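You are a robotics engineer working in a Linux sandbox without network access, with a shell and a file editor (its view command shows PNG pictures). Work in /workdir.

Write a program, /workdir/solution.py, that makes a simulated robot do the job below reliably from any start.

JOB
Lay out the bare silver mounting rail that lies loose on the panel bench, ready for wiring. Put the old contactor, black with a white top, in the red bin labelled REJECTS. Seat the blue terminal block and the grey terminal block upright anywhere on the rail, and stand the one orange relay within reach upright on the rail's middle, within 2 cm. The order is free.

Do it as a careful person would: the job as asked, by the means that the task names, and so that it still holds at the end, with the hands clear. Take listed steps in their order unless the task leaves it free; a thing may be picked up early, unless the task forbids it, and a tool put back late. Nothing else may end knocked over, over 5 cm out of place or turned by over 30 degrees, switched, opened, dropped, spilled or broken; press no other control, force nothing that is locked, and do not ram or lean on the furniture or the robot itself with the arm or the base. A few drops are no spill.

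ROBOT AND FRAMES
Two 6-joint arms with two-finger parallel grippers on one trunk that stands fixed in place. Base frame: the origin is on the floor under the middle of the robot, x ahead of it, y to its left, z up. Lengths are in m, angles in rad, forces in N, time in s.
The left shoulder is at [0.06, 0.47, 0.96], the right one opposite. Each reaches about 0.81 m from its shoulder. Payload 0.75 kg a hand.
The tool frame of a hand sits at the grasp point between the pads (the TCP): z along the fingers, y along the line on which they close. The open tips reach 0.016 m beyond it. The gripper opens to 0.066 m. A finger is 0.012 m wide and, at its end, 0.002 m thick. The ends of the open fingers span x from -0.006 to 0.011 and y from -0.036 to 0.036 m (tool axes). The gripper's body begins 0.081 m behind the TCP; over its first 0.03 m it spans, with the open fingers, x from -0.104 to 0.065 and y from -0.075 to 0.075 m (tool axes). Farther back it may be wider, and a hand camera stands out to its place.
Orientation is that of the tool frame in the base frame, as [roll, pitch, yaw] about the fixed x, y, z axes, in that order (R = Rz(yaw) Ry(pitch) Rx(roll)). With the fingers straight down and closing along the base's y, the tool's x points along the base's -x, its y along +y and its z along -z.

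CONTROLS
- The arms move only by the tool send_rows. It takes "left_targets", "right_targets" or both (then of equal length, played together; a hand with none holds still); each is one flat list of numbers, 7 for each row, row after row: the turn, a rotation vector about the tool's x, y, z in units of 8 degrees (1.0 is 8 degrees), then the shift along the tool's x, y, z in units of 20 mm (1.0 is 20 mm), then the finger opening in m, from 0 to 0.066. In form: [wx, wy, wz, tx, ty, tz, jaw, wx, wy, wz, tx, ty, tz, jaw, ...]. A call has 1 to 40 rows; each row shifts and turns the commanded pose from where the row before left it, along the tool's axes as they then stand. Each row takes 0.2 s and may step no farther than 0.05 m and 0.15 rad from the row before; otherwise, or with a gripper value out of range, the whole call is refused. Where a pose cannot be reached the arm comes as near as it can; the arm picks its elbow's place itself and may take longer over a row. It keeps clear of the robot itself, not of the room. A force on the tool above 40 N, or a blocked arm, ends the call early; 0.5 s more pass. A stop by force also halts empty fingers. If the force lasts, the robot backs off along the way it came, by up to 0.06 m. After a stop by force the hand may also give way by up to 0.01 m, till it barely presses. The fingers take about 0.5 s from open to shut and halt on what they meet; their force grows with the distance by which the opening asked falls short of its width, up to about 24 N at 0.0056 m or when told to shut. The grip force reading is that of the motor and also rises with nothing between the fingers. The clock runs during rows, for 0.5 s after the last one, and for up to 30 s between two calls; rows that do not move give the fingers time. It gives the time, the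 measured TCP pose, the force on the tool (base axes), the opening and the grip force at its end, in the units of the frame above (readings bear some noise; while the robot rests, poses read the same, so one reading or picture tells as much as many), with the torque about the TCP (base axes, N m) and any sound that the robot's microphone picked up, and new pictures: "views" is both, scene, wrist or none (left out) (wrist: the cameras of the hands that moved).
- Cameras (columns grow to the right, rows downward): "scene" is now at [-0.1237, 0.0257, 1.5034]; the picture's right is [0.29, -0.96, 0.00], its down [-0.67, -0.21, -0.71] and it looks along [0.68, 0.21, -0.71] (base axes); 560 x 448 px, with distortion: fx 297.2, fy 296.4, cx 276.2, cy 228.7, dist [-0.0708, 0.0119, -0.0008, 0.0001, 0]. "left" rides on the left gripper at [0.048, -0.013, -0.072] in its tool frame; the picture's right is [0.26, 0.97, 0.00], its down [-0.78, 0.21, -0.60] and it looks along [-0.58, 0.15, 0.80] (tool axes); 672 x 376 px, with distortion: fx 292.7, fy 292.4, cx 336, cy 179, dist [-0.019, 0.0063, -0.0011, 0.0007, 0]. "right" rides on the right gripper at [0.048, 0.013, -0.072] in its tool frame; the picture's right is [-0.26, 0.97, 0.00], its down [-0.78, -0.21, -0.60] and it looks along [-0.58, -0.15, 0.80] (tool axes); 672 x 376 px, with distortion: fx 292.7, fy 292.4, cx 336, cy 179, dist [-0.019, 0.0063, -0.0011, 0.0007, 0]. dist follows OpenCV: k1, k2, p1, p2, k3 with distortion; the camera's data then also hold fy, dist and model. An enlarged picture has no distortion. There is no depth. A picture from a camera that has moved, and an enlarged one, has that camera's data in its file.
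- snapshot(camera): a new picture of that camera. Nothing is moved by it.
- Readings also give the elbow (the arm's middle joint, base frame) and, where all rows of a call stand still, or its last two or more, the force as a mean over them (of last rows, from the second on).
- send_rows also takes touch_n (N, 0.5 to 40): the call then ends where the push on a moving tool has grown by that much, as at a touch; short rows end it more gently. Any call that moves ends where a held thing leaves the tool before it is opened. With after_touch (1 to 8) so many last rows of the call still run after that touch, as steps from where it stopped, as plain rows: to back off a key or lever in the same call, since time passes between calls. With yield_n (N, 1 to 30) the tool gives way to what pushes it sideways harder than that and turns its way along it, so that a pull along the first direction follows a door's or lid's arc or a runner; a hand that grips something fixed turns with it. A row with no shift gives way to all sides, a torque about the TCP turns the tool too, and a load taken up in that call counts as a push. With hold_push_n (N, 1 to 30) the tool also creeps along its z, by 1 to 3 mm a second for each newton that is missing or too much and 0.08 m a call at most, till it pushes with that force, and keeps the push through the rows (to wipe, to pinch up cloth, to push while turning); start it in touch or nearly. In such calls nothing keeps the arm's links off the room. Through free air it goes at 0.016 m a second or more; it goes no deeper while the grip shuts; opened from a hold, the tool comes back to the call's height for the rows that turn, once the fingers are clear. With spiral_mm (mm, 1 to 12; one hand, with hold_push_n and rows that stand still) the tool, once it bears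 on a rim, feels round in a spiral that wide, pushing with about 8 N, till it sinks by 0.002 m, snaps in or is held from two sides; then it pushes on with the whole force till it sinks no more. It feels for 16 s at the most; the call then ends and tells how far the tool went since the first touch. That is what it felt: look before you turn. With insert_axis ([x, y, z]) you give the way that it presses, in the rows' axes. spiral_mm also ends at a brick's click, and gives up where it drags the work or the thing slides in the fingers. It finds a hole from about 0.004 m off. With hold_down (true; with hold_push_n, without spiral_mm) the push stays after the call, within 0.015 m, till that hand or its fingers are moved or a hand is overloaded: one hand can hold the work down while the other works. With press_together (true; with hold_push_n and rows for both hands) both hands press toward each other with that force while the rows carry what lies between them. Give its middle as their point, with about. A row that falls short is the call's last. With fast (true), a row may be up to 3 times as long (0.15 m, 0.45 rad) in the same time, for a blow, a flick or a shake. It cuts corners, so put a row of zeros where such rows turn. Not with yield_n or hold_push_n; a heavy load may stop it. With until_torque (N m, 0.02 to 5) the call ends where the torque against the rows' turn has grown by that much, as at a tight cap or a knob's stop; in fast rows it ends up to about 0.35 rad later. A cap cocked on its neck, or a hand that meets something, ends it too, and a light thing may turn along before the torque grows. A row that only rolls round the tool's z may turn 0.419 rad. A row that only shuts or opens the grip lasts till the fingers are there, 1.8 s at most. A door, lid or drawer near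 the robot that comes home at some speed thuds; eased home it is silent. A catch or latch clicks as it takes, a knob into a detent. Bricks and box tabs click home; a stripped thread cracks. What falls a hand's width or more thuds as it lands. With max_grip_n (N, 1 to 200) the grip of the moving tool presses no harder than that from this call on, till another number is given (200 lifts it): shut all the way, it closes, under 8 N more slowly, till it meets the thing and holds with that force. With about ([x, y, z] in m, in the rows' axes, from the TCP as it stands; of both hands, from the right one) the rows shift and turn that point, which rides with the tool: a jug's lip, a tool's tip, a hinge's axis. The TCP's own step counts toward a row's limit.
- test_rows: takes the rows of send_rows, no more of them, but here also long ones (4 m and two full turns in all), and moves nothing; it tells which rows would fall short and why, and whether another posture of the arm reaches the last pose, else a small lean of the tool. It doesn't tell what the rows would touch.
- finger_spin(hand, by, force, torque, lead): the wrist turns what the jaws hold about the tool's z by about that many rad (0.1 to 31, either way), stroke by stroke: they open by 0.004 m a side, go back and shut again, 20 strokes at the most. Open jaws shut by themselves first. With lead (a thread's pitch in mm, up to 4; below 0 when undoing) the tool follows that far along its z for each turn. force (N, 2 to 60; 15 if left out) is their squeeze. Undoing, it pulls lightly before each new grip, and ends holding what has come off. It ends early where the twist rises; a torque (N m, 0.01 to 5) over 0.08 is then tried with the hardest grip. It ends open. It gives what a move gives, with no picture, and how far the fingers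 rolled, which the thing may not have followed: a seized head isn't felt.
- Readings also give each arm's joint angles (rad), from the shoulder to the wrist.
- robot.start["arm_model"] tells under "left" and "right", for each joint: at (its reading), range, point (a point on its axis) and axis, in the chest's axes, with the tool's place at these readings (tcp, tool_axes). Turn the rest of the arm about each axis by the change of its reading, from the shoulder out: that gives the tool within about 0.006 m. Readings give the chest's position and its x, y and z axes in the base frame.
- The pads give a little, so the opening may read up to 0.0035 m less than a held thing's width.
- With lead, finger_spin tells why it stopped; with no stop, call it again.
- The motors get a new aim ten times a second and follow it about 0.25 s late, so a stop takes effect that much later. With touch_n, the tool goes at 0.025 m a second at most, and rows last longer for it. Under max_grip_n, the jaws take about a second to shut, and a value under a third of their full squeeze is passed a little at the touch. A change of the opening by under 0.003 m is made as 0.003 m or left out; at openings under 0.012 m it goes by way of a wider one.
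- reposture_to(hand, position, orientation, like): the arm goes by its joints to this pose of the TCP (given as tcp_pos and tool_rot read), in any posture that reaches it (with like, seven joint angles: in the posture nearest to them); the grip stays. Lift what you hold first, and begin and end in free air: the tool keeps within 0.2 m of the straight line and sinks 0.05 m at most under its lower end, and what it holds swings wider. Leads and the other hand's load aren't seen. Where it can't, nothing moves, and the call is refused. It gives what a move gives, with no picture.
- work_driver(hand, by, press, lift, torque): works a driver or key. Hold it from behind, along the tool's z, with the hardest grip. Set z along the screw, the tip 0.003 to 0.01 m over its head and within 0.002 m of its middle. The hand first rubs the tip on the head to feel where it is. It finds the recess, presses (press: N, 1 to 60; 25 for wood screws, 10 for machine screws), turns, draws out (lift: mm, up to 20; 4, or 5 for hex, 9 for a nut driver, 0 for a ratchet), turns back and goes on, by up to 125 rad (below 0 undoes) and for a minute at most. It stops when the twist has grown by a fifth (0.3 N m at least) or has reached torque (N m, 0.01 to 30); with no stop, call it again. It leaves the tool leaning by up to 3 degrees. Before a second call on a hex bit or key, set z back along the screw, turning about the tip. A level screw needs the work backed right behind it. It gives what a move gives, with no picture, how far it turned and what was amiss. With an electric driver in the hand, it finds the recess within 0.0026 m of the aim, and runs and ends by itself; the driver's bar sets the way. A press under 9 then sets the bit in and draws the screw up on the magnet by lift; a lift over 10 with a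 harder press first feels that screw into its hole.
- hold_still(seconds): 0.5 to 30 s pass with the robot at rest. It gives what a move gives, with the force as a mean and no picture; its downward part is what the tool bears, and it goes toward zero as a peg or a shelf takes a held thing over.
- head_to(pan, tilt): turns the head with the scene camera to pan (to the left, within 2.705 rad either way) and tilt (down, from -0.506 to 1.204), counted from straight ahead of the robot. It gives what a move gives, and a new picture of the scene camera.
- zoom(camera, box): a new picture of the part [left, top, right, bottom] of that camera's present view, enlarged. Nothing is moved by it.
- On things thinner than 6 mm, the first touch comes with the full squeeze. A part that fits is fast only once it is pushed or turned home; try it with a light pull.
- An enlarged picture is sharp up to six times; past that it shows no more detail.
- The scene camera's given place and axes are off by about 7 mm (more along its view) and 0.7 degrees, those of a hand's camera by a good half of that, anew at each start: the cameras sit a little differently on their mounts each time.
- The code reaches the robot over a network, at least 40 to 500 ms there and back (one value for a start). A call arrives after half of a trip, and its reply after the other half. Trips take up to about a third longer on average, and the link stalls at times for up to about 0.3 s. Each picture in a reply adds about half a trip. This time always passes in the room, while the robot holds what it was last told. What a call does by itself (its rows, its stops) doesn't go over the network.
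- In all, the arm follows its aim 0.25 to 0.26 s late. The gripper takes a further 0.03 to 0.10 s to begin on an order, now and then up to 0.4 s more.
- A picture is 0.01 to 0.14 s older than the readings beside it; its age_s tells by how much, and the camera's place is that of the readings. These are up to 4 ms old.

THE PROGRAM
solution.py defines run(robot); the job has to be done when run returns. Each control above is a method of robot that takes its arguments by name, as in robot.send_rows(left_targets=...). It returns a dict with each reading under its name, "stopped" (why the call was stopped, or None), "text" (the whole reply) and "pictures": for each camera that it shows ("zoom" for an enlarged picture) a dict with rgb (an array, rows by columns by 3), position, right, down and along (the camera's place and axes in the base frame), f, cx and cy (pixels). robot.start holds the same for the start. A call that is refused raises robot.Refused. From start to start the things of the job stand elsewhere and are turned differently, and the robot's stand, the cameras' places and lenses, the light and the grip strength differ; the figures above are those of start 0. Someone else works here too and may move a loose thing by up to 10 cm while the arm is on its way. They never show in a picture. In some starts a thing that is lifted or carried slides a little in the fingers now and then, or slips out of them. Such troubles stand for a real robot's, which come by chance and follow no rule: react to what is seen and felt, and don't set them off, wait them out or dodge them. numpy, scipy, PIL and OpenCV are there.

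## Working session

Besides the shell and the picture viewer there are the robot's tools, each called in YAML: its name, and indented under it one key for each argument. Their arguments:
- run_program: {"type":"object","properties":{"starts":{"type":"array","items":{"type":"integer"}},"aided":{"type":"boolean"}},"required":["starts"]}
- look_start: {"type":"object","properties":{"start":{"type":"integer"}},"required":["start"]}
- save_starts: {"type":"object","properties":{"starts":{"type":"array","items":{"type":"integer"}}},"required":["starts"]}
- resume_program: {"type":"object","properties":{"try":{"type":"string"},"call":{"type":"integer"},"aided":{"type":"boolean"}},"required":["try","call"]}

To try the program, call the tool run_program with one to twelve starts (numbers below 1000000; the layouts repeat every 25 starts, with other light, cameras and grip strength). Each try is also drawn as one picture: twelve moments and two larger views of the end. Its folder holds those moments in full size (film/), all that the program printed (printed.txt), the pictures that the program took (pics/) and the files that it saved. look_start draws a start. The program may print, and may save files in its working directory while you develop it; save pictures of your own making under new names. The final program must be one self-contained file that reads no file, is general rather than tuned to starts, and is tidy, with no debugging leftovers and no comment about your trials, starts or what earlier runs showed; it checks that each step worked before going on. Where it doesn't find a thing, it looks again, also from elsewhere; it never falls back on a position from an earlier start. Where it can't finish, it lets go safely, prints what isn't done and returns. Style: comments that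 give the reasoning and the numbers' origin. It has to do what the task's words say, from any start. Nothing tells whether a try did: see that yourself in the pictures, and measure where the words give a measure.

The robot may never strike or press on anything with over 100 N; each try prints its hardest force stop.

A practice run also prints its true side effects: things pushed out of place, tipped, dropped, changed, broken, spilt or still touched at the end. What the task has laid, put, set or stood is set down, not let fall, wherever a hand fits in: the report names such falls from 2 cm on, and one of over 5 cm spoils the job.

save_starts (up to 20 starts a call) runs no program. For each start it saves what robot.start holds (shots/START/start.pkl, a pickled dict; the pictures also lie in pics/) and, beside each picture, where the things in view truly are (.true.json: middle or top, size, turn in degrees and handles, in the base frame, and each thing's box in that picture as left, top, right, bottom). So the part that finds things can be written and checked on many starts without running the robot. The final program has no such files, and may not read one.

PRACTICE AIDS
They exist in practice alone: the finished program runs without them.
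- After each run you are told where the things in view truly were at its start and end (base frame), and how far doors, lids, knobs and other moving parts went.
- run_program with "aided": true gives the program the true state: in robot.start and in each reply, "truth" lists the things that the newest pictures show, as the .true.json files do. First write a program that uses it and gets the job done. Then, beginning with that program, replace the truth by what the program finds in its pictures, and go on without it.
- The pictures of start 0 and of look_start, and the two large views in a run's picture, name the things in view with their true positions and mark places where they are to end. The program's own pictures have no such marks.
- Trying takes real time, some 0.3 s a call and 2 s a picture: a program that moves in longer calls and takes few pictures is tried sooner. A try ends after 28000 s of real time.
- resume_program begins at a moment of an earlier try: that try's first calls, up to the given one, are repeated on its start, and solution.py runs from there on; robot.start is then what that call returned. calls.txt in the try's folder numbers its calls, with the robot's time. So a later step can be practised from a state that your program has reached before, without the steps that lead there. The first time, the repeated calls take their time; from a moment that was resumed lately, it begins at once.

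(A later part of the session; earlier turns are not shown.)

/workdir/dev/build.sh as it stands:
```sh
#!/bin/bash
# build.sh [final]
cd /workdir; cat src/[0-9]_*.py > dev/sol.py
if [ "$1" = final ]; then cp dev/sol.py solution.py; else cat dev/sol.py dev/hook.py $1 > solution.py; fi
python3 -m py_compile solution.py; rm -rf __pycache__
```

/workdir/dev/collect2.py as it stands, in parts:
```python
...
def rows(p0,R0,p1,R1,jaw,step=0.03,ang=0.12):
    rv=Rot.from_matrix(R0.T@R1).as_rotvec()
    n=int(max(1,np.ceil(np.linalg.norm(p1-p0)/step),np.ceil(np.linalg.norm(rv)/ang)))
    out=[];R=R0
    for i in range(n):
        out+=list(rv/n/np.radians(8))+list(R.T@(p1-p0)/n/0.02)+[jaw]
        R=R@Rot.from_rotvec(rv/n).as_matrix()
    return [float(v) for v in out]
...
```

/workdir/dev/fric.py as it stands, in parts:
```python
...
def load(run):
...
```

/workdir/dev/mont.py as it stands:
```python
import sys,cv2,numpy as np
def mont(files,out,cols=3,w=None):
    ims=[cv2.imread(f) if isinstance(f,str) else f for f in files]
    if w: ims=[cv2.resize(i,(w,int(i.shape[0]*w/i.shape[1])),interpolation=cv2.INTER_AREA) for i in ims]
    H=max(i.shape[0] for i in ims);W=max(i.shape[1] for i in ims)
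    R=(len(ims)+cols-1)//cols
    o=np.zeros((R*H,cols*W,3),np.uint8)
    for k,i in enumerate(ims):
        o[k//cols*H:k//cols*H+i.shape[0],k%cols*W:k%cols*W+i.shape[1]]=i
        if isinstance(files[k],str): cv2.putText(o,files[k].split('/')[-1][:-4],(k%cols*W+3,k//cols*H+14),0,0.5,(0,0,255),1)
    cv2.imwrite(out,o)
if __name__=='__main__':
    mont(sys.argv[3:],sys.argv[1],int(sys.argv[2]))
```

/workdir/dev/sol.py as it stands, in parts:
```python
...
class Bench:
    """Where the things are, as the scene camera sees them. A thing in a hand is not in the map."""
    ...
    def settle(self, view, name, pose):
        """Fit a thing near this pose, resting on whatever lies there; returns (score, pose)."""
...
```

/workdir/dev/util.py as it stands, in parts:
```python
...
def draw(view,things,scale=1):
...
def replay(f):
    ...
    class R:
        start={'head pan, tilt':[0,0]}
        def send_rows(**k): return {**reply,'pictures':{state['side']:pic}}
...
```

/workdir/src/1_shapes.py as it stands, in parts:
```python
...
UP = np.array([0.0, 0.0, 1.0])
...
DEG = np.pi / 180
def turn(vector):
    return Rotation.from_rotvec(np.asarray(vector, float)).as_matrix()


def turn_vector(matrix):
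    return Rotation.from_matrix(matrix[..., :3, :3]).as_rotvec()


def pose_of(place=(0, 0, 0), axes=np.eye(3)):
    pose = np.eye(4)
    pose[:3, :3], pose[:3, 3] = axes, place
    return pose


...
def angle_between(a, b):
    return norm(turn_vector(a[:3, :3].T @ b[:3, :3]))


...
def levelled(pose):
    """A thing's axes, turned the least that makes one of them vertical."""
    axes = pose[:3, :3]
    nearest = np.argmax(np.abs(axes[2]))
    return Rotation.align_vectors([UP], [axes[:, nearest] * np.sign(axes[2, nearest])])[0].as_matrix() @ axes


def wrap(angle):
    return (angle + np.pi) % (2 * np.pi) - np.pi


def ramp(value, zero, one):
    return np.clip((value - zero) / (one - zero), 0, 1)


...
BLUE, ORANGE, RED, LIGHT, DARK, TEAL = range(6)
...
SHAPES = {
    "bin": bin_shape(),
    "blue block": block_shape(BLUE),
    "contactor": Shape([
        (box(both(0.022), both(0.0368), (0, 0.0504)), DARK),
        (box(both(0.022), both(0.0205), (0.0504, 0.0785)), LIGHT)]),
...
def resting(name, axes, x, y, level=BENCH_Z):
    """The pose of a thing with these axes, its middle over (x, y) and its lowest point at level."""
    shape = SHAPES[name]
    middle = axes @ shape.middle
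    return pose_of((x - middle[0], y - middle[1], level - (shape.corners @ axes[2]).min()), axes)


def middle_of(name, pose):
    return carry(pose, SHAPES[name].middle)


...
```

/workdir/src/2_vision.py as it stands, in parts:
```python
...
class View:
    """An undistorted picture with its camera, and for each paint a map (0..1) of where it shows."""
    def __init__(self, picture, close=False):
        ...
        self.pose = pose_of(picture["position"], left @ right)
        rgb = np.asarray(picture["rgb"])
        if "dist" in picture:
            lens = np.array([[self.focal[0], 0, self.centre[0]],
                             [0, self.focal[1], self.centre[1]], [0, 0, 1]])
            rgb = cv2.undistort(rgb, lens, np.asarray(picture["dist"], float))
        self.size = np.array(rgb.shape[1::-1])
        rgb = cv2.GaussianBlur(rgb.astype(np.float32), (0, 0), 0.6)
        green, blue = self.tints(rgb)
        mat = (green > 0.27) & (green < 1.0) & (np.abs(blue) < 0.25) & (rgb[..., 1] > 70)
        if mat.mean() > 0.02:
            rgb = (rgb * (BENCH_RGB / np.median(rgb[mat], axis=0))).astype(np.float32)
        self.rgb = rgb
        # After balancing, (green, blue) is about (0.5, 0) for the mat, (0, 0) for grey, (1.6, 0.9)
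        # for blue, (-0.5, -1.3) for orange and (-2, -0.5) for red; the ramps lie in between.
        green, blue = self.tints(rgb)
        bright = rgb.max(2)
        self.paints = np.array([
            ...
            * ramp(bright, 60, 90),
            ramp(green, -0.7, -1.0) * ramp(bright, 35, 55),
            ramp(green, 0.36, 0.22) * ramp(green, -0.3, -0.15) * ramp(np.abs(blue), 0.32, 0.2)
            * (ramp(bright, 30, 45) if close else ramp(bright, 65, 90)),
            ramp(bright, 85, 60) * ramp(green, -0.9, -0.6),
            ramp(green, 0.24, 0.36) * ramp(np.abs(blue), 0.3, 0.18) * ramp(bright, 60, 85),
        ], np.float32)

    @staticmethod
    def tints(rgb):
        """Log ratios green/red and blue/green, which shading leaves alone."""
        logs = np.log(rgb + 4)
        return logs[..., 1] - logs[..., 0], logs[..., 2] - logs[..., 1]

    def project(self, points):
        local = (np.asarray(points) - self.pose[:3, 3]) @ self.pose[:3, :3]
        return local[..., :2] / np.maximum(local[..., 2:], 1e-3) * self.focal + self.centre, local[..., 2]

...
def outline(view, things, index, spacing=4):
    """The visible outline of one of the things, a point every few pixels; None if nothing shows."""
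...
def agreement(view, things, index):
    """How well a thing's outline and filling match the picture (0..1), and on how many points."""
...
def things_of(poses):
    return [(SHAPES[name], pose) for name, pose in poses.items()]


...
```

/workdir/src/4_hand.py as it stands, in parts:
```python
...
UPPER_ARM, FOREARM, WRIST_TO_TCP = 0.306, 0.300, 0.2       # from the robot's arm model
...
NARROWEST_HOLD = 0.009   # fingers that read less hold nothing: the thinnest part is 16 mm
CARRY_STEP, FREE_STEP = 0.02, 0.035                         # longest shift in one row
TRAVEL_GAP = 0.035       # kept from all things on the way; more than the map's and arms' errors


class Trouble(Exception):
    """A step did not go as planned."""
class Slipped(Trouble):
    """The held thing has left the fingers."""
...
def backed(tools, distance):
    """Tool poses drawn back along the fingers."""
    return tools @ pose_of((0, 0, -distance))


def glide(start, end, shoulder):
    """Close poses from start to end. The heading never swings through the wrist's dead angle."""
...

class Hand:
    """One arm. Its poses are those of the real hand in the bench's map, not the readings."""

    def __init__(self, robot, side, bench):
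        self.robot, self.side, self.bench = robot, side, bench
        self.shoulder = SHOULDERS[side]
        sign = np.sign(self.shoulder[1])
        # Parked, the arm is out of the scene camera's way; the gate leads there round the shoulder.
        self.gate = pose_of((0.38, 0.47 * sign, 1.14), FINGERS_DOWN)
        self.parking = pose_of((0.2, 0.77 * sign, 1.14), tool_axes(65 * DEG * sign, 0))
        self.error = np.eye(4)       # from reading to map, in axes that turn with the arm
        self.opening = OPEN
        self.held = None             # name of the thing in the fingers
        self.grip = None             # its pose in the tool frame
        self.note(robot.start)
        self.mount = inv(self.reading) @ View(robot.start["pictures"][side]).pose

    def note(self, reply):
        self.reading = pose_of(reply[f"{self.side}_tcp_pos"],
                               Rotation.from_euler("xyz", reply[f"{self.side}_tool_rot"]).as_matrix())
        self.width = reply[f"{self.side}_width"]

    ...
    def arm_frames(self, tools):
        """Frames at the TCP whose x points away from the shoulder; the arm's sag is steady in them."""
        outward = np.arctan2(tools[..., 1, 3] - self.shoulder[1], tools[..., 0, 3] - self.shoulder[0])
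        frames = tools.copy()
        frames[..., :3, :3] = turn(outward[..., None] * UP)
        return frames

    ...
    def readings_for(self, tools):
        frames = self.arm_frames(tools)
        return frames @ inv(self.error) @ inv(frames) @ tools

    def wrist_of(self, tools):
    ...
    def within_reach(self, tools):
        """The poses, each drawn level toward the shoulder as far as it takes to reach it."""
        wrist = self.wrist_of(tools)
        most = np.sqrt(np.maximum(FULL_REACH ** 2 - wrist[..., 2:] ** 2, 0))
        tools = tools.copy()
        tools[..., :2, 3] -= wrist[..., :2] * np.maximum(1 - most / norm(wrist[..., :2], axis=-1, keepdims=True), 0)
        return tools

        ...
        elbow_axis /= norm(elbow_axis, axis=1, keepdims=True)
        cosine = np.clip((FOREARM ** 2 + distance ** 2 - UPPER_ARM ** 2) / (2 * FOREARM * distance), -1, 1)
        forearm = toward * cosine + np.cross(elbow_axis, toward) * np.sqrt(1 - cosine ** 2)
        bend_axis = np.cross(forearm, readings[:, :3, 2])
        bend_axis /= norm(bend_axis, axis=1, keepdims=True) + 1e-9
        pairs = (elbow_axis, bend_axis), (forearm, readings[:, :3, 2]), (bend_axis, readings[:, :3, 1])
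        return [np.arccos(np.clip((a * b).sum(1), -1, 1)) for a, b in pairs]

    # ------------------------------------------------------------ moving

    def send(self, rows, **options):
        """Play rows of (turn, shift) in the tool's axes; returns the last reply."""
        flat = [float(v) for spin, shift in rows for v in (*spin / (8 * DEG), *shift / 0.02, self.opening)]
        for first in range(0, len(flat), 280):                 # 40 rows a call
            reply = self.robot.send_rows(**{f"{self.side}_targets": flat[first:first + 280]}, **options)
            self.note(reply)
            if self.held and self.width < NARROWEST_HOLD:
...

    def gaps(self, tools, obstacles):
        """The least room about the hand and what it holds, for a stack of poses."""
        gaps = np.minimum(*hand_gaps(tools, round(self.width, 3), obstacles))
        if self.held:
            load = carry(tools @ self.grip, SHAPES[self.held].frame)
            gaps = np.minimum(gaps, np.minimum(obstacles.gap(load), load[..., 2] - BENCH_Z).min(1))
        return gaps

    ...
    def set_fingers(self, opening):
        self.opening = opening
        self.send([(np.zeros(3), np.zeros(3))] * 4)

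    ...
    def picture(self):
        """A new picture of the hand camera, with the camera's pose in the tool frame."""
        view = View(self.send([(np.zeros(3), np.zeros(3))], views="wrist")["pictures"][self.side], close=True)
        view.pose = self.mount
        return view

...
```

```bash
cd /workdir/dev; export OMP_NUM_THREADS=1; python3 - <<'E'
from fric import *
st,o=load('../runs/010_start23'); o=o['right']
q0=o[0][0]
for i,(q,d,e,tau,w,bad) in enumerate(o):
    if i<26 or i>=76 or i%3==0: print(i,((q-q0)*1e3)[:3],'lead',d*1e3,'e',e[:3]*1e3)
E
```

```text
0 [0. 0. 0.] lead [ -2.1   9.2  13.1   3.  -12.7  -7.4] e [ 0.9 -0.5 -9. ]
1 [-2.  1.  4.] lead [-1.7  6.9 -2.2 -0.9  4.4 -4.2] e [ 0.8 -0.6 -3.4]
2 [-2.  1. -3.] lead [-1.5  4.8 -4.3 -2.3 -0.9 -1. ] e [ 1.8 -0.  -0.8]
3 [ -2.   1. -14.] lead [-0.9  4.4 -7.8 -6.   1.1  3.1] e [ 2.2 -0.   0.5]
4 [ -2.   1. -28.] lead [-0.4  4.4 -7.5 -7.6  2.5  5.2] e [ 1.9 -0.2  0.2]
5 [ -2.   1. -36.] lead [-0.7  2.5 -9.2 -6.3  2.4  2.8] e [ 2.  -0.1  2. ]
6 [ -2.   1. -50.] lead [-0.1  0.7 -7.3 -7.1  2.   2.9] e [ 1.5 -0.2  2.2]
7 [ -4.   3. -64.] lead [-0.4  0.9 -6.5 -5.6 -0.7  2.4] e [ 1.8 -0.   2.1]
8 [ -4.   3. -71.] lead [  0.9   0.9 -13.4  -7.2   2.8   3.5] e [1.9 0.7 4.5]
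9 [ -4.   3. -73.] lead [ 1.   0.2  2.9 -5.6 -7.4  1.6] e [ 0.9  0.1 -0.6]
10 [ -4.   3. -64.] lead [ 0.5  0.6  6.7 -4.  -6.2 -0.1] e [ 0.2 -0.4 -2.5]
11 [ -4.   3. -52.] lead [ 1.3  1.   8.7 -4.8 -6.7 -0.9] e [-0.2 -0.4 -3.5]
12 [ -4.   3. -42.] lead [ 0.1  1.8 10.1  0.  -8.  -6.6] e [-0.2 -0.3 -4.3]
13 [ -4.   3. -28.] lead [ 0.6  4.   5.2 -2.7 -3.7 -2.5] e [ 0.1 -0.1 -4. ]
14 [ -4.   3. -21.] lead [ 0.2  4.8 10.2 -1.3 -6.2 -6. ] e [-0.3 -0.4 -6.2]
15 [ -4.   3. -12.] lead [ 0.6  4.5 15.5 -0.8 -8.  -5. ] e [-1.  -0.8 -8. ]
16 [-4.  3.  2.] lead [ 0.4  6.2 11.4 -1.4 -6.8 -3.7] e [-0.4 -0.5 -7.4]
17 [-4.  3.  4.] lead [ 0.8  4.8 -0.7 -4.6  2.2  0.3] e [ 0.2 -0.1 -2.7]
18 [-4.  3. -5.] lead [ 0.9  3.  -4.  -5.7 -1.2  2.5] e [ 1.1  0.5 -0. ]
19 [ -4.   3. -17.] lead [ 0.4  1.9 -3.1 -5.3 -0.9  1.7] e [1.1 0.1 0.2]
20 [ -4.   3. -24.] lead [ 0.6 -0.3 -7.1 -6.5 -1.3  3.4] e [1.6 0.4 3. ]
21 [ -4.   5. -35.] lead [  0.8  -0.  -10.7  -7.    2.1   4.2] e [1.6 0.5 4. ]
22 [ -4.   5. -50.] lead [ 1.1  0.1 -8.4 -5.6  4.1  1.6] e [0.7 0.4 2.8]
23 [ -4.   5. -63.] lead [ 0.7 -0.8 -7.7 -4.7  2.4  0.6] e [0.9 0.3 3.2]
24 [ -4.   5. -73.] lead [ 1.  -2.7 -8.7 -6.6  1.9  2.3] e [1.  0.2 4.7]
25 [-4.  3.  7.] lead [ 0.8  5.   6.4 -2.6 -5.9 -2.7] e [ 0.1 -0.  -4.8]
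27 [ -4.  24. -17.] lead [ 1.4 13.4 -9.9 -3.3 -0.1 -0.8] e [ 2.1  2.  -3.5]
30 [ -4.  68. -78.] lead [  2.1  13.6 -14.5  -6.3   3.6   4.6] e [ 2.2  2.2 -2.4]
33 [  -4.  115. -152.] lead [  3.3  10.9 -11.6  -8.    3.2   4.8] e [ 1.3  2.  -2.1]
36 [  -4.  115. -101.] lead [  1.8 -33.8   7.9  -1.9  -4.1  -3.1] e [-2.5 -1.2 16.6]
39 [ -4.  71. -38.] lead [  1.3 -34.4   9.8  -0.7  -5.2  -5.3] e [-2.6 -1.6 15.9]
42 [-4. 42.  2.] lead [  1.3 -18.8  -7.1  -2.   -1.1  -2.5] e [ 0.2  0.7 13.4]
45 [ -4.  57. -63.] lead [  1.3  10.8 -11.7  -3.2   4.4   0.4] e [ 1.5  1.7 -1.8]
48 [  -4.   96. -125.] lead [  1.8  14.5 -14.2  -3.3   3.2   0.6] e [ 2.   2.4 -3. ]
51 [ 1. 40.  9.] lead [  5.4 -31.6   6.6  -7.   -6.2   4.8] e [-2.9 -0.  15.3]
54 [29. 38. 11.] lead [  4.6 -30.3   5.7  -7.5  -6.2   4. ] e [-2.3 -0.3 15. ]
57 [54. 36. 14.] lead [  5.8 -27.9   2.4  -6.8  -4.9   4.3] e [-2.4  0.6 14.9]
60 [52. 35. 14.] lead [ -1.4 -26.9   2.6  -0.9  -3.1  -4. ] e [-0.4 -1.7 14.2]
63 [28. 35. 13.] lead [ -2.3 -25.9   2.9  -2.1  -1.8  -4.5] e [-0.2 -2.4 13.3]
66 [-2. 35. 13.] lead [ -0.8 -24.7   1.8  -1.8   2.2  -2.2] e [-1.2 -1.9 12.7]
69 [21. 33. 14.] lead [  3.9 -23.5   1.   -6.1  -1.    2.5] e [-1.9 -0.1 12.6]
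72 [49. 31. 14.] lead [  2.9 -22.8   2.8  -3.6  -6.9   1.1] e [-1.2  0.2 12.2]
75 [-2. 31. 13.] lead [ -0.6 -21.3   2.3  -6.8  -1.8   0.8] e [-0.2 -2.  10.9]
76 [ -6.  31. -73.] lead [  2.4 -29.1  -7.1 -12.7  -0.3   9.9] e [-0.4 -1.3 18.7]
77 [ -6.  29. -75.] lead [  2.3 -28.2  -6.6 -13.    0.2   9.7] e [-0.4 -1.5 17.9]
78 [ -6.  29. -76.] lead [  2.3 -27.2  -4.7 -11.   -0.2   8.3] e [-0.8 -1.4 16.7]
79 [-6. 28.  7.] lead [  1.8 -17.    5.   -6.2  -4.7  -0.1] e [-1.  -0.9  7.7]
80 [-6. 26.  7.] lead [  1.8 -16.5   4.   -6.3  -4.2   0. ] e [-0.9 -0.8  7.8]
81 [ -6.  26. -73.] lead [  2.  -23.7 -11.   -8.8   3.2   3.7] e [-0.3 -0.6 17. ]
82 [ -6.  26. -75.] lead [  2.6 -25.   -6.4 -10.   -0.4   6.1] e [-0.6 -0.8 16.2]
83 [ -6.  26. -76.] lead [  2.3 -23.1  -6.6 -10.6   0.8   6.1] e [-0.5 -1.  15.1]
84 [-6. 24.  6.] lead [  2.8 -14.    8.5  -7.3  -8.5   2.3] e [-1.2 -0.6  5. ]
85 [-6. 24.  6.] lead [  2.7 -13.8   7.9  -7.2  -8.    2.2] e [-1.1 -0.6  5.1]
86 [ -6.  24. -71.] lead [  2.4 -22.   -9.9 -11.5   0.7   8.7] e [ 0.1 -0.6 15.8]
87 [ -6.  22. -73.] lead [  2.7 -20.2 -11.3 -12.2   2.3   9.2] e [ 0.2 -0.5 15.2]
88 [ -6.  22. -75.] lead [  3.1 -21.1  -6.7 -12.8   0.4   9.5] e [-0.4 -0.8 14. ]
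89 [-6. 21.  6.] lead [  3.5 -11.3   8.   -8.8  -6.9   3.6] e [-1.3 -0.5  3.5]
90 [-6. 21.  6.] lead [  3.5 -11.4   7.5  -8.9  -6.3   3.7] e [-1.3 -0.5  3.7]
91 [ -6.  22. -75.] lead [  3.  -18.2 -10.1 -12.3   5.2  10.1] e [-0.4 -0.7 13.3]
92 [-6. 21.  7.] lead [  3.4 -11.4   7.5  -9.5  -8.6   5.7] e [-0.9 -0.4  3.9]
93 [ -7.  21. -71.] lead [  3.4 -18.7 -12.4 -12.7   5.8   8.4] e [-0.3 -0.4 14.4]
94 [-6. 21. -1.] lead [  2.8 -11.3  17.1  -5.  -14.2  -0.5] e [-1.8 -0.8  0.7]
```

```bash
cd /workdir; python3 - <<'E'
import pickle,glob,re,collections
c=collections.Counter()
for f in glob.glob('runs/*/rows.pkl'):
    s,J=pickle.load(open(f,'rb'))
    for k,r in J:
        for l in r['text'].split('\n'):
            if not re.match(r'(t:|left_|right_|chest|head pan|(left|right) joints allow)',l): c[re.sub(r'[-\d.]+','#',l)[:260]]+=1
        if r['stopped']: c['STOP '+re.sub(r'[-\d.]+','#',r['stopped'])]+=1
for k,v in c.most_common(): print(v,k)
E
grep -h -i "short\|could not\|near" runs/*/calls.txt | head -5; head -5 runs/009_start12/calls.txt | cut -c1-250; cat runs/009_start12/dev.txt | cut -c1-190 | head -70
```

```text
6 stopped in row # (left hand): the force on the tool changed by as much as was asked; the commanded pose now lies on the row's line, as far along as the tool got
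6 STOP stopped in row # (left hand): the force on the tool changed by as much as was asked; the commanded pose now lies on the row's line, as far along as the tool got
2 stopped in row # (right hand): the force on the tool changed by as much as was asked; the commanded pose now lies on the row's line, as far along as the tool got
2 STOP stopped in row # (right hand): the force on the tool changed by as much as was asked; the commanded pose now lies on the row's line, as far along as the tool got
1 stopped in row # (left hand): the held thing left the tool; the commanded pose is now the measured one
1 STOP stopped in row # (left hand): the held thing left the tool; the commanded pose is now the measured one
1 3.5 s send_rows
2 4.2 s send_rows
3 8.0 s send_rows
4 8.8 s send_rows
5 10.0 s head_to
    go 344mm miss [-1.9 -1.3 -1.9] 0.9deg F [-3.6, -12.3, -10.0]  t=4 
calib left [ 3.  -4.3 -2.9]
    go 317mm miss [-0.1  2.2 -1.4] 1.0deg F [-4.9, 11.1, -11.0]  t=8 
calib right [-4.2 -0.3  6.4]
survey1 bin 0.97 364,538,0 y-108 l0 | blue 1.00 329,194,0 y12 l0 | cont 0.90 536,303,0 y1 l0 | rail 1.00 405,273,0 y89 l0 | grey 0.94 569,416,0 y139 l0 MISSING 6s
MOVE contactor left cost 1.5 w44 gc0 skew 0 tilt 0 reach 0.532 -> bin [364.2 537.7]
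    go 572mm miss [  4.4   3.3 -23.1] 2.9deg F [25.6, -6.5, 4.3]  t=23 
  look2 contactor far  dp [17.9 -1.3 -3.7] dr [ 3.7 -0.6 -1.9] cont0.96/114 rail1.00/45 fing1.00/106
    go 39mm miss [0.7 1.8 1.4] 0.7deg F [22.3, -6.6, 2.0]  t=26 
  look3 contactor   dp [-1.2  1.6 -0.1] dr [-0.1  0.1 -0.1] cont0.98/138 rail1.00/56 fing1.00/106
    go 17mm miss [ 0.  -0.3  5.3] 0.7deg F [16.0, -5.0, 1.9]  t=28 
    go 5mm miss [ 0.2 -0.3  3.2] 0.8deg F [12.2, -3.4, 3.0]  t=30 
    go 3mm miss [-0.9 -0.4  3.2] 0.5deg F [-3.3, 0.7, 0.1]  t=31 
    go 3mm miss [-1.3 -0.3  4.5] 0.4deg F [-14.5, 3.5, -1.4]  t=32 
  look4 contactor   dp [ 0.1 -0.1 -0.9] dr [-0.   0.5  0. ] cont0.97/145 rail1.00/57 fing1.00/106
    go 34mm miss [ 1.9 -0.9  4.5] 0.5deg F [0.0, -0.5, 5.3]  t=35 
    go 5mm miss [ 1.1 -0.5 -0.9] 0.2deg F [-4.5, 1.1, 2.9]  t=36 
    go 2mm miss [-0.8  0.4 -4.3] 0.3deg F [6.0, -2.2, 4.6]  t=37 
    go 4mm miss [-1.8  0.8 -3.3] 0.7deg F [-14.0, 5.0, -4.2]  t=39 
  look5 contactor   dp [-0.5 -0.2  0.9] dr [-0.2 -0.3 -0.1] cont0.90/211 rail1.00/32 fing1.00/78
    go 3mm miss [-0.4  0.  -0.6] 0.1deg F [-12.9, 3.5, -3.4]  t=41 
  look6 contactor   dp [-0.1 -0.1  0.1] dr [-0.  -0.3  0. ] cont0.94/205 rail0.97/29 fing1.00/84
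  fingers 0 -> 44.8
    go 30mm miss [ -1.    0.5 -13.8] 1.4deg F [-6.2, 2.4, -10.0]  t=45 
 SET cost 1.2 bin [364.2 537.7]
 TROUBLE(set) the contactor slipped out
TROUBLE the contactor slipped out
  fingers 24 -> 24.0
    go 55mm miss [0.1 0.4 3.5] 0.5deg F [3.0, -1.2, 3.8]  t=52 
    go 573mm miss [-3.2 -1.6 -5.4] 1.3deg F [-2.9, -10.7, -9.1]  t=58 
survey7 bin 0.97 364,538,0 y-108 l0 | blue 1.00 329,194,0 y12 l0 | rail 1.00 405,273,-0 y89 l0 | grey 0.94 569,416,0 y139 l0 | cont 0.90 537,310,0 y5 l0 | rela 1.00 628,323,0 y78 l0  2s
MOVE contactor left cost 1.7 w44 gc0 skew 0 tilt -0 reach 0.514 -> bin [364.2 537.7]
    go 602mm miss [  4.3   4.  -22.9] 3.1deg F [26.4, -8.4, 5.1]  t=66 
  look8 contactor far  dp [-0.   2.7  0.3] dr [-0.3 -0.2  1.1] bin1.00/139 rail0.99/110 grey1.00/44 cont0.98/133 rela0.99/99 fing0.99/106
    go 30mm miss [ 0.3 -0.4  0.9] 0.3deg F [21.2, -8.8, 2.3]  t=69 
  look9 contactor   dp [-0.1  0.1 -0.2] dr [-0.  -0.1 -0.4] bin1.00/112 rail1.00/124 grey0.98/45 cont0.98/134 rela0.99/110 fing0.99/106
    go 16mm miss [ 0.1 -0.4  4.2] 0.8deg F [17.0, -6.5, 2.0]  t=71 
    go 4mm miss [-0.3 -0.1  2.6] 0.6deg F [13.9, -5.0, 3.0]  t=72 
    go 3mm miss [-1.3  0.6  3.7] 0.3deg F [-13.4, 2.7, -4.3]  t=74 
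    go 4mm miss [-0.9  0.8  4. ] 0.3deg F [-15.3, 4.9, -2.8]  t=75 
  look10 contactor   dp [ 0.9 -0.3  0.4] dr [0.  0.3 0.1] bin1.00/108 rail1.00/181 grey1.00/46 cont0.97/145 rela0.99/116 fing1.00/106
    go 34mm miss [ 3.3 -0.7  5.1] 0.8deg F [2.0, -0.8, 6.0]  t=78 
    go 6mm miss [ 0.1  1.2 -2.5] 0.4deg F [3.5, -0.2, 4.2]  t=79 
    go 3mm miss [-1.1  0.6 -2.3] 0.4deg F [-5.6, 1.6, 0.4]  t=80 
    go 3mm miss [-1.5  0.3 -2.3] 0.4deg F [-8.7, 3.7, -1.9]  t=81 
  look11 contactor   dp [ 1.5 -0.4 -0.4] dr [ 0.1  0.9 -0. ] bin1.00/92 rail0.99/146 grey0.99/44 cont0.92/204 rela1.00/102 fing0.99/86
    go 3mm miss [ 1.4 -0.7 -3.7] 0.2deg F [4.8, -1.2, 0.4]  t=84 
    go 4mm miss [ 0.1 -0.2 -3.7] 0.6deg F [3.2, -1.2, -3.3]  t=85 
    go 4mm miss [ 0.2  0.1 -3.5] 0.5deg F [15.5, -5.8, -0.1]  t=86 
    go 4mm miss [-0.5  0.7 -1.6] 0.1deg F [20.8, -5.2, 0.2]  t=88 
  look12 contactor   dp [ 0.5 -0.3  0.1] dr [0.  0.3 0. ] bin1.00/88 rail1.00/142 grey0.98/48 cont0.90/206 rela1.00/102 fing0.99/86
  fingers 0 -> 44.8
    go 30mm miss [ -2.7   0.3 -11.3] 1.4deg F [2.5, 0.2, -12.5]  t=92 
 SET cost 1.2 bin [363.4 539.3]
    go 286mm miss [ 0.4  1.4 14.5] 3.6deg F [-0.7, 0.6, 2.7]  t=99 
  look13 bin far  dp [-0.8  0.1 -1.1] dr [-0.7 -0.6 -1.2] bin0.92/105 rail0.90/15 fing1.00/45 held0.94/199 dgrip [ 0.4 -0.4  2.3] [0.6 0.4 0.2] low 60.8 lean 4.5
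    go 37mm miss [ 0.6 -0.9  1.8] 0.3deg F [0.7, 1.3, 2.6]  t=102 
  look14 bin   dp [ 0.6 -2.4  0.6] dr [ 0.6  0.  -0.2] bin0.89/172 fing1.00/45 held0.92/199 dgrip [ 0.1 -0.1 -0. ] [0.1 0.  0.1] low 29.4 lean 0.2
    go 15mm miss [ 1.5 -1.2 -0.7] 0.3deg F [0.4, -0.6, 3.5]  t=104 
    go 2mm miss [-0.3  0.2 -2.1] 0.4deg F [2.8, -0.8, 1.6]  t=105 
    go 2mm miss [-1.5 -0.1 -2. ] 0.6deg F [-0.1, 0.1, -3.4]  t=106 
    go 3mm miss [-1.5 -0.5 -2. ] 0.5deg F [0.0, 0.2, -5.0]  t=108 
  look15 bin   dp [-0.2 -1.  -0.5] dr [ 0.8 -0.4 -0.1] bin0.90/170 fing1.00/45 held0.93/199 dgrip [ 0. -0.  0.] [ 0.  0. -0.] low 12.1 lean 0.8
    go 4mm miss [-1.1 -0.2 -1.7] 0.3deg F [-5.4, -2.7, -8.9]  t=110 
    go 2mm miss [ 0.  -0.3  1.4] 0.1deg F [-7.7, -3.2, -8.2]  t=111 
  look16 bin   dp [-0.  -0.2  0. ] dr [ 0.1 -0.1  0. ] bin0.91/170 fing1.00/45 held0.94/199 dgrip [-0. -0. -0.] [ 0. -0. -0.] low 16.3 lean 0.1
    go 18mm miss [ 1.9  0.7 18. ] 0.9deg F [-3.6, -1.7, -3.1] stopped in row 5 (left hand): the force on the tool changed by as much as was asked; the commanded pose now lies on the row's li
  look17 bin   dp [ 0.  -0.3  0.1] dr [0.  0.1 0. ] bin0.91/169 fing1.00/45 held0.94/199 dgrip [-0.  0. -0.] [-0. -0.  0.] low 15.5 lean 0.8
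  fingers 66 -> 65.7
    go 55mm miss [-0.2 -0.8 -7.8] 1.1deg F [2.3, 0.2, -8.3]  t=119 
```

```bash
cd /workdir; python3 - <<'E'
import re
s=open('src/4_hand.py').read()
s=s.replace('''CARRY_STEP, FREE_STEP = 0.02, 0.035                         # longest shift in one row
TRAVEL_GAP = 0.035       # kept from all things on the way; more than the map's and arms' errors
''','''CARRY_STEP, FREE_STEP, FINE_STEP = 0.02, 0.03, 0.008        # longest shift in one row
TRAVEL_GAP = 0.035       # kept from all things on the way; more than the map's and arms' errors

# The soft joints stick: each moves only while its command leads it by enough. For the arm's swing,
# shoulder and elbow, these are first guesses of the leads at which they move backward and forward;
# every move measures them anew. The shoulder bears most, and its band spans 30 mm at the tool.
BREAKAWAY = np.array([[-0.003, -0.02, -0.008], [0.003, 0.008, 0.008]])
BAND_LIMITS = np.array([[0.002, 0.012, 0.006], [0.014, 0.06, 0.026]])
TAKE_UP = np.array([0.006, 0.014, 0.008])       # change of lead in one row; fits the row's 0.05 m
''')
s=s.replace('''class Hand:
    """One arm.''','''def paced(path, step):
    """Poses a row apart along a path, from its start on, setting off and arriving gently."""
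    hops = inv(path[:-1]) @ path[1:]
    # A turn of 0.11 rad counts as one step, which keeps within the 0.15 rad allowed.
    lengths = np.maximum(norm(hops[:, :3, 3], axis=1) / step, norm(turn_vector(hops), axis=1) / 0.11)
    marks = np.concatenate([[0], np.cumsum(lengths + 1e-6)])
    count = int(marks[-1]) + 3
    speeds = np.minimum(np.minimum(np.arange(count) + 1, count - np.arange(count)) / 3, 1)
    poses = [path[0]]
    for place in np.interp(np.cumsum(speeds) / speeds.sum() * marks[-1], marks, np.arange(len(path))):
        index = min(int(place), len(hops) - 1)
        share = place - index
        poses.append(path[index] @ pose_of(share * hops[index, :3, 3], turn(share * turn_vector(hops[index]))))
    return np.array(poses)


class Hand:
    """One arm.''')
s=s.replace('''        self.note(robot.start)
''','''        self.breakaway = BREAKAWAY.copy()
        self.note(robot.start)
        self.command = self.reading  # the pose last asked for
''')
s=s.replace('''        frames = self.arm_frames(tools)
        return frames @ inv(self.error) @ inv(frames) @ tools
''','''        """The inverse of pose. The frames depend on the answer, so it takes a few rounds."""
        readings = tools
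        for _ in range(3):
            frames = self.arm_frames(readings)
            readings = frames @ inv(self.error) @ inv(frames) @ tools
        return readings
''')
a=s.index('    # ------------------------------------------------------------ moving')
b=s.index('    def gaps(self, tools, obstacles):')
s=s[:a]+'''    def arm_angles(self, readings):
        """Swing to the left, and downward pitch of shoulder and elbow, for poses as they are read."""
        x, y, z = np.moveaxis(backed(readings, WRIST_TO_TCP)[..., :3, 3] - self.shoulder, -1, 0)
        cosine = (x * x + y * y + z * z - UPPER_ARM ** 2 - FOREARM ** 2) / (2 * UPPER_ARM * FOREARM)
        elbow = np.arccos(np.clip(cosine, -1, 1))
        rise = np.arctan2(z, np.hypot(x, y)) + np.arctan2(FOREARM * np.sin(elbow), UPPER_ARM + FOREARM * np.cos(elbow))
        return np.stack([np.arctan2(y, x), -rise, elbow], -1)

    def led(self, reading, lead):
        """The pose with swing, shoulder and elbow turned on by lead."""
        def forearm(swing, shoulder, elbow):
            return (pose_of(self.shoulder, turn(swing * UP) @ turn((0, shoulder, 0)))
                    @ pose_of((UPPER_ARM, 0, 0), turn((0, elbow, 0))))

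        angles = self.arm_angles(reading)
        return forearm(*angles + lead) @ inv(forearm(*angles)) @ reading

    @property
    def lead(self):
        return wrap(self.arm_angles(self.command) - self.arm_angles(self.reading))

    # ------------------------------------------------------------ moving

    def send(self, commands, **options):
        """Play commanded poses, one a row; returns the last reply."""
        for first in range(0, len(commands), 40):              # the most rows in a call
            rows = []
            for command in commands[first:first + 40]:
                hop, self.command = inv(self.command) @ command, command
                rows += [*turn_vector(hop) / (8 * DEG), *hop[:3, 3] / 0.02, self.opening]
            reply = self.robot.send_rows(**{f"{self.side}_targets": [float(v) for v in rows]}, **options)
            self.note(reply)
            if reply["stopped"]:
                self.command = self.reading
            if self.held and self.width < NARROWEST_HOLD:
                raise Slipped(f"the {self.held} slipped out")
            if reply["stopped"]:
                raise Trouble(f"the {self.side} arm stopped: {reply['stopped']}")
        return reply

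    def follow(self, legs, step, touching=False):
        """Go along legs of close poses, leading each joint by what it takes to move it its way."""
        lead = wanted = self.lead
        wrist_lead = inv(self.led(self.reading, lead)) @ self.command       # small, and simply kept
        commands, last_ways, joints = [], np.zeros(3), np.arange(3)
        for leg in legs:
            poses = paced(self.readings_for(leg), step)
            angles = self.arm_angles(poses)
            for index, pose in enumerate(poses):
                ahead = wrap(angles[index:] - angles[index])
                ahead[np.abs(ahead) < 0.0015] = 0              # under a millimetre is no reason to reverse
                ways = np.sign(ahead[(ahead != 0).argmax(0), joints])
                last_ways = np.where(ways, ways, last_ways)
                wanted = np.where(ways, self.breakaway[(ways > 0).astype(int), joints], wanted)
                while True:
                    lead = lead + np.clip(wanted - lead, -TAKE_UP, TAKE_UP)
                    commands.append(self.led(pose, lead) @ wrist_lead)
                    # At a leg's ends the hand waits for the whole take-up.
                    if 0 < index < len(poses) - 1 or np.allclose(lead, wanted):
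                        break
        reply = self.send(commands)
        if not touching:
            for joint in np.flatnonzero(last_ways):
                edges, way = self.breakaway[:, joint], int(last_ways[joint] > 0)
                edges[way] = self.lead[joint]
                # A load shifts the whole band, so one edge drags the other along.
                band = np.clip(edges[1] - edges[0], *BAND_LIMITS[:, joint])
                edges[1 - way] = edges[way] - last_ways[joint] * band
        return reply

    def go(self, *poses, step=None, touching=False):
        stops = [self.pose, *poses]
        legs = [self.within_reach(glide(a, b, self.shoulder)) for a, b in zip(stops, stops[1:])
                if a is stops[0] or not np.allclose(a, b)]
        legs[0][0] = stops[0]
        return self.follow(legs, step or (CARRY_STEP if self.held else FREE_STEP), touching)

    def home_in(self, pose, step=None):
        """Go to a pose and make up for what the soft joints fall short by."""
        for _ in range(4):
            self.go(pose, step=step)
            if angle_between(self.pose, pose) < 1.5 * DEG:
                if norm((self.pose - pose)[:3, 3]) < 0.0015:
                    break
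                pose = pose_of(pose[:3, 3], self.pose[:3, :3])           # leave the wrist alone now

'''+s[b:]
s=s.replace('''        self.send([(np.zeros(3), np.zeros(3))] * 4)''','''        self.send([self.command] * 4)''')
s=s.replace('''self.send([(np.zeros(3), np.zeros(3))], views="wrist")''','''self.send([self.command], views="wrist")''')
open('src/4_hand.py','w').write(s)
E
cd dev; ./build.sh; ls ../runs/009_start23/pics | grep zoom.png; grep -n "survey" ../runs/009_start23/dev.txt | cut -c1-260; cat t_det.py
```

```text
009_zoom.png
040_zoom.png
041_zoom.png
081_zoom.png
082_zoom.png
128_zoom.png
129_zoom.png
5:survey1 bin 1.00 627,115,0 y47 l0 | blue 1.00 257,-16,0 y115 l0 | cont 0.98 393,-21,0 y104 l0 | rela 0.88 563,-177,-0 y95 l0 | rail 0.99 472,30,0 y143 l0 | grey 0.90 420,-111,-0 y100 l0  7s
30:survey10 bin 0.98 626,115,0 y47 l0 | blue 1.00 257,-16,0 y115 l0 | rela 0.92 563,-177,-0 y95 l0 | rail 0.99 472,30,0 y143 l0 | grey 0.95 419,-111,-0 y101 l0 MISSING 34s
62:survey20 bin 1.00 627,115,0 y47 l0 | blue 1.00 257,-16,0 y115 l0 | rail 1.00 473,30,-0 y143 l0 | grey 0.90 419,-111,-0 y100 l0 | rela 0.95 447,-7,-0 y-31 l90 MISSING 19s
102:survey31 bin 1.00 627,115,0 y47 l0 | blue 1.00 257,-16,0 y115 l0 | rail 0.99 473,30,-0 y143 l0 | grey 1.00 419,-111,-0 y101 l0 | rela 0.91 491,34,8 y142 l0 MISSING 22s
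from util import *
ims=[]
for run in sorted(glob.glob('/workdir/runs/006*')):
    st,log=pickle.load(open(f'{run}/log.pkl','rb'))
    head=[r for t,h,c,r in log if t=='head'][0]
    tp=truth_poses(head['truth'])
    class R: start=st
    b=Bench(R); b.scene=View(head['pictures']['scene']); b.top=mat_cells(b.scene)[1]
    v=View([r for t,h,c,r in log if t=='wide'][0]['pictures']['zoom'])
    t0=time.time(); sc=b.update(v,list(SHAPES)); b.find_clutter(v); o=''
    for n in SHAPES:
        T=b.poses.get(n)
        e=(T-tp[n])[:2,3]*1e3 if n in tp and T is not None else np.zeros(2)
        per=np.degrees(RESTS[n][0].period); dy=(yaw(T)-yaw(tp[n])+per/2)%per-per/2 if n in tp and T is not None else 0
        o+=f' {n[:4]} {sc[n]:.2f} {e[0]:.0f},{e[1]:.0f},{dy:.0f}|'
    print(run[-2:],o,f'{time.time()-t0:.1f}s')
    im=np.zeros(GRID.shape[:2]+(3,),np.uint8); im[b.top]=(80,80,0); im[b.top&IN_REACH]=(140,140,0); im[b.clutter]=(0,0,255)
    im[Obstacles(b.poses,b.clutter&False).gap(GRID)<1e-4]=255
    ims.append(im[::-1,::-1][:,60:560].copy())
    pickle.dump((b.poses,b.top,b.clutter),open(f'/workdir/dev/map_{run[-2:]}.pkl','wb'))
mont(ims[:4]+ims[-2:],'/workdir/dev/a.png',3,400)
```

```bash
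cd /workdir/dev; export OMP_NUM_THREADS=1; cat >> util.py <<'E'
def load_pic(f):
    d=json.load(open(f[:-4]+'.json')); d['rgb']=cv2.imread(f)[:,:,::-1].copy(); return d
E
cat ../runs/009_start23/pics/040_zoom.json; cat > t4.py <<'E'
from util import *
P,top,cl=pickle.load(open('../runs/009_start23/map010.pkl','rb'))
d=load_pic('../runs/009_start23/pics/041_zoom.png'); print(d.keys())
E
python3 t4.py; tail -5 ../runs/009_start23/printed.txt; ls ../runs/009_start23
```

```text
{"position": [-0.1207, -0.0019, 1.502], "right": [-0.0222, -0.9998, 0.0], "down": [-0.7172, 0.0159, -0.6967], "along": [0.6966, -0.0155, -0.7173], "f": 454.4, "cx": 297.1, "cy": 227.2, "age_s": 0.031}dict_keys(['position', 'right', 'down', 'along', 'f', 'cx', 'cy', 'age_s', 'rgb'])
the rail is not where it was
calls.txt
dev.txt
film
film.png
look002.pkl
look003.pkl
look004.pkl
look005.pkl
look006.pkl
look007.pkl
look008.pkl
look009.pkl
look011.pkl
look012.pkl
look013.pkl
look014.pkl
look015.pkl
look016.pkl
look017.pkl
look018.pkl
look019.pkl
look021.pkl
look022.pkl
look023.pkl
look024.pkl
look025.pkl
look026.pkl
look027.pkl
look028.pkl
look029.pkl
look030.pkl
look032.pkl
look033.pkl
look034.pkl
look035.pkl
look036.pkl
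look037.pkl
look038.pkl
map001.pkl
map010.pkl
map020.pkl
map031.pkl
pics
printed.txt
rows.pkl
solution.py
v001_survey.jpg
v002_look.jpg
v003_look.jpg
v004_look.jpg
v005_look.jpg
v006_look.jpg
v007_look.jpg
v008_look.jpg
v009_look.jpg
v010_survey.jpg
v011_look.jpg
v012_look.jpg
v013_look.jpg
v014_look.jpg
v015_look.jpg
v016_look.jpg
v017_look.jpg
v018_look.jpg
v019_look.jpg
v020_survey.jpg
v021_look.jpg
v022_look.jpg
v023_look.jpg
v024_look.jpg
v025_look.jpg
v026_look.jpg
v027_look.jpg
v028_look.jpg
v029_look.jpg
v030_look.jpg
v031_survey.jpg
v032_look.jpg
v033_look.jpg
v034_look.jpg
v035_look.jpg
v036_look.jpg
v037_look.jpg
v038_look.jpg
```

```bash
cd /workdir/dev; export OMP_NUM_THREADS=1; cat > t4.py <<'E'
from util import *
P,top,cl=pickle.load(open('../runs/009_start23/map010.pkl','rb'))
class R: start={'head pan, tilt':[0,0]}
b=Bench(R); b.poses=P; b.top=top
ims=[]
for n in ('040','041'):
    v=View(load_pic(f'../runs/009_start23/pics/{n}_zoom.png'))
    (st,poses,fo,k),pic,rep=pickle.load(open('../runs/009_start23/look009.pkl','rb'))
    h,_,_=replay('../runs/009_start23/look009.pkl'); T=h.pose@h.grip
    g=resting('contactor',levelled(T),*middle_of('contactor',T)[:2])
    sc,p=b.settle(v,'contactor',g); print(sc,(p-g)[:3,3]*1e3)
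    th=[(SHAPES['contactor'],p)]+things_of(b.poses)
    print(agreement(v,th,0),len(outline(v,th[:1],0).points))
    uv=v.project(middle_of('contactor',p))[0].astype(int); r=70 if n=='040' else 200
    s=3 if n=='040' else 1
    im=draw(v,th,s); crop=lambda a:a[max(0,(uv[1]-r)*s):(uv[1]+r)*s,max(0,(uv[0]-r)*s):(uv[0]+r)*s]
    ims.append(crop(im))
    pm=cv2.resize((np.dstack([v.paints[LIGHT],v.paints[DARK],v.paints[RED]])*255).astype(np.uint8),None,fx=s,fy=s); ims.append(crop(pm))
mont(ims,'a.png',4,400)
E
python3 t4.py
```

```text
0.4727272727272727 [-8.6  3.   3. ]
(0.4727272727272727, 29) 45
0.5179856115107914 [-10.1   2.2   3. ]
(0.5179856115107914, 139) 214
```

View /workdir/dev/a.png

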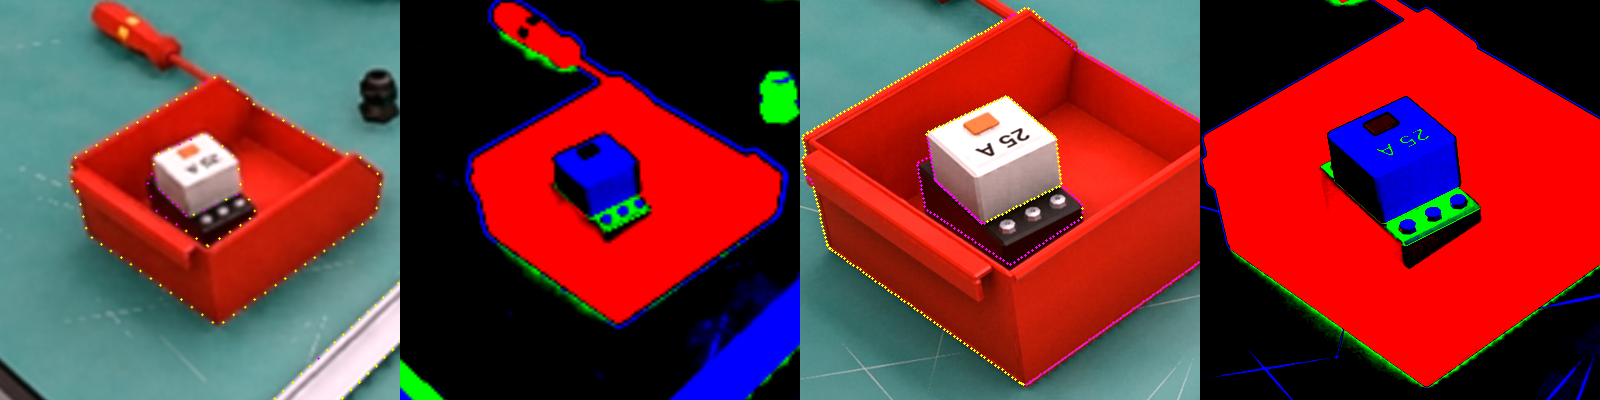

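```bash
cd /workdir/dev; export OMP_NUM_THREADS=1; cat >> t4.py <<'E'
x0,y0=max(0,uv[0]-r),max(0,uv[1]-r)
for name,(x,y) in dict(blackside=(150,215),blackside2=(175,240),blackend=(235,250),whiteside=(160,180),whiteside2=(175,200),whiteend=(225,180),bin_dark=(270,90),bin_low=(108,190),bin_out=(150,330),bin_out2=(300,290)).items():
    c=v.rgb[y0+y,x0+x]; print(name,c,np.round(np.array(View.tints(c))*100))
E
python3 t4.py
```

```text
0.4727272727272727 [-8.6  3.   3. ]
(0.4727272727272727, 29) 45
0.5179856115107914 [-10.1   2.2   3. ]
(0.5179856115107914, 139) 214
blackside [63.1  2.8  1. ] [-228.  -31.]
blackside2 [61.8  3.1  0.7] [-222.  -42.]
blackend [36.4  0.6  0.3] [-218.   -6.]
whiteside [151.3 104.1 102.1] [-36.  -2.]
whiteside2 [130.6  81.5  76.8] [-45.  -6.]
whiteend [171.1 143.5 141.5] [-17.  -1.]
bin_dark [115.    2.8   0.5] [-286.  -42.]
bin_low [134.3   4.1   1. ] [-283.  -49.]
bin_out [160.9  25.   10.3] [-174.  -71.]
bin_out2 [187.1  27.8   8.1] [-179.  -96.]
```

```bash
cd /workdir; python3 - <<'E'
s=open('src/2_vision.py').read()
old=s[s.index("        green, blue = self.tints(rgb)\n        bright = rgb.max(2)"):s.index("    @staticmethod\n    def tints")]
new='''        # In the bin, white turns pink (green -0.45) and black a dim red.
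        green, blue = self.tints(rgb)
        bright = rgb.max(2)
        red = ramp(green, -0.7, -1.0) * (ramp(bright, 35, 55) if close else ramp(bright, 70, 90))
        self.paints = np.array([
            ramp(blue, 0.25, 0.45) * ramp(bright, 45, 70),
            ramp(blue, -0.3, -0.5) * ramp(green, 0.05, -0.15) * ramp(green, -1.15, -0.9)
            * ramp(bright, 60, 90),
            red,
            ramp(green, 0.36, 0.22) * ramp(green, -0.7, -0.5) * ramp(np.abs(blue), 0.32, 0.2)
            * (ramp(bright, 30, 45) if close else ramp(bright, 65, 90)),
            ramp(bright, 85, 60) * (1 - red),
            ramp(green, 0.24, 0.36) * ramp(np.abs(blue), 0.3, 0.18) * ramp(bright, 60, 85),
        ], np.float32)

'''
s=s.replace(old,new)
open('src/2_vision.py','w').write(s)
E
cd dev; ./build.sh; export OMP_NUM_THREADS=1; python3 t4.py | head -4; python3 t_det.py
```

```text
0.9473684210526315 [-8.4  3.2  3. ]
(0.9473684210526315, 29) 44
0.9148936170212766 [-10.2   2.3   3. ]
(0.9148936170212766, 141) 215
25  bin 0.99 0,0,0| blue 1.00 -2,2,0| cont 0.84 -2,1,0| rela 1.00 -2,0,0| rail 0.98 -1,2,0| grey 1.00 -0,1,0| 3.8s
26  bin 0.96 -16,2,1| blue 1.00 -10,4,-0| cont 0.85 -7,6,1| rela 1.00 -12,8,-1| rail 0.99 -9,5,0| grey 1.00 -15,7,2| 3.1s
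27  bin 0.73 18,-1,1| blue 0.95 4,-6,1| cont 0.99 14,-5,1| rela 1.00 11,-12,-1| rail 0.98 7,-7,-0| grey 0.87 20,-12,2| 4.9s
28  bin 0.91 2,10,0| blue 1.00 4,9,0| cont 0.99 4,11,-1| rela 1.00 4,13,-1| rail 1.00 4,9,1| grey 1.00 2,8,-3| 3.5s
29  bin 0.85 13,3,1| blue 0.89 11,1,2| cont 0.96 10,-1,0| rela 1.00 11,-0,0| rail 0.96 10,-0,0| grey 0.80 9,-0,1| 2.7s
30  bin 0.91 0,0,0| blue 0.95 1,11,2| cont 0.91 1,10,1| rela 0.92 1,9,-1| rail 0.98 2,10,-0| grey 1.00 4,11,1| 3.7s
31  bin 1.00 0,0,0| blue 1.00 -3,-4,0| cont 0.99 -1,-5,0| rela 1.00 0,-7,2| rail 1.00 -2,-5,-0| grey 1.00 0,-7,-1| 3.4s
33  bin 0.91 0,0,0| blue 1.00 17,-1,-0| cont 1.00 19,-1,-1| rela 1.00 19,-2,-2| rail 0.99 15,-0,-0| grey 1.00 24,-3,0| 3.9s
34  bin 0.90 -2,10,0| blue 1.00 1,6,0| cont 0.99 4,6,0| rela 0.92 5,6,-1| rail 0.99 1,9,1| grey 1.00 2,8,-1| 3.1s
35  bin 0.91 0,0,0| blue 1.00 -23,4,0| cont 0.99 -22,10,1| rela 1.00 -23,13,0| rail 0.96 -16,7,0| grey 1.00 -25,6,-1| 4.2s
36  bin 0.83 6,16,0| blue 1.00 6,12,1| cont 0.96 6,12,1| rela 0.83 7,15,-0| rail 1.00 6,11,0| grey 1.00 7,16,3| 3.4s
37  bin 1.00 6,-6,0| blue 1.00 8,-6,2| cont 0.96 10,-6,-1| rela 0.90 12,-5,-6| rail 1.00 9,-7,0| grey 0.89 11,-6,-0| 4.0s
```

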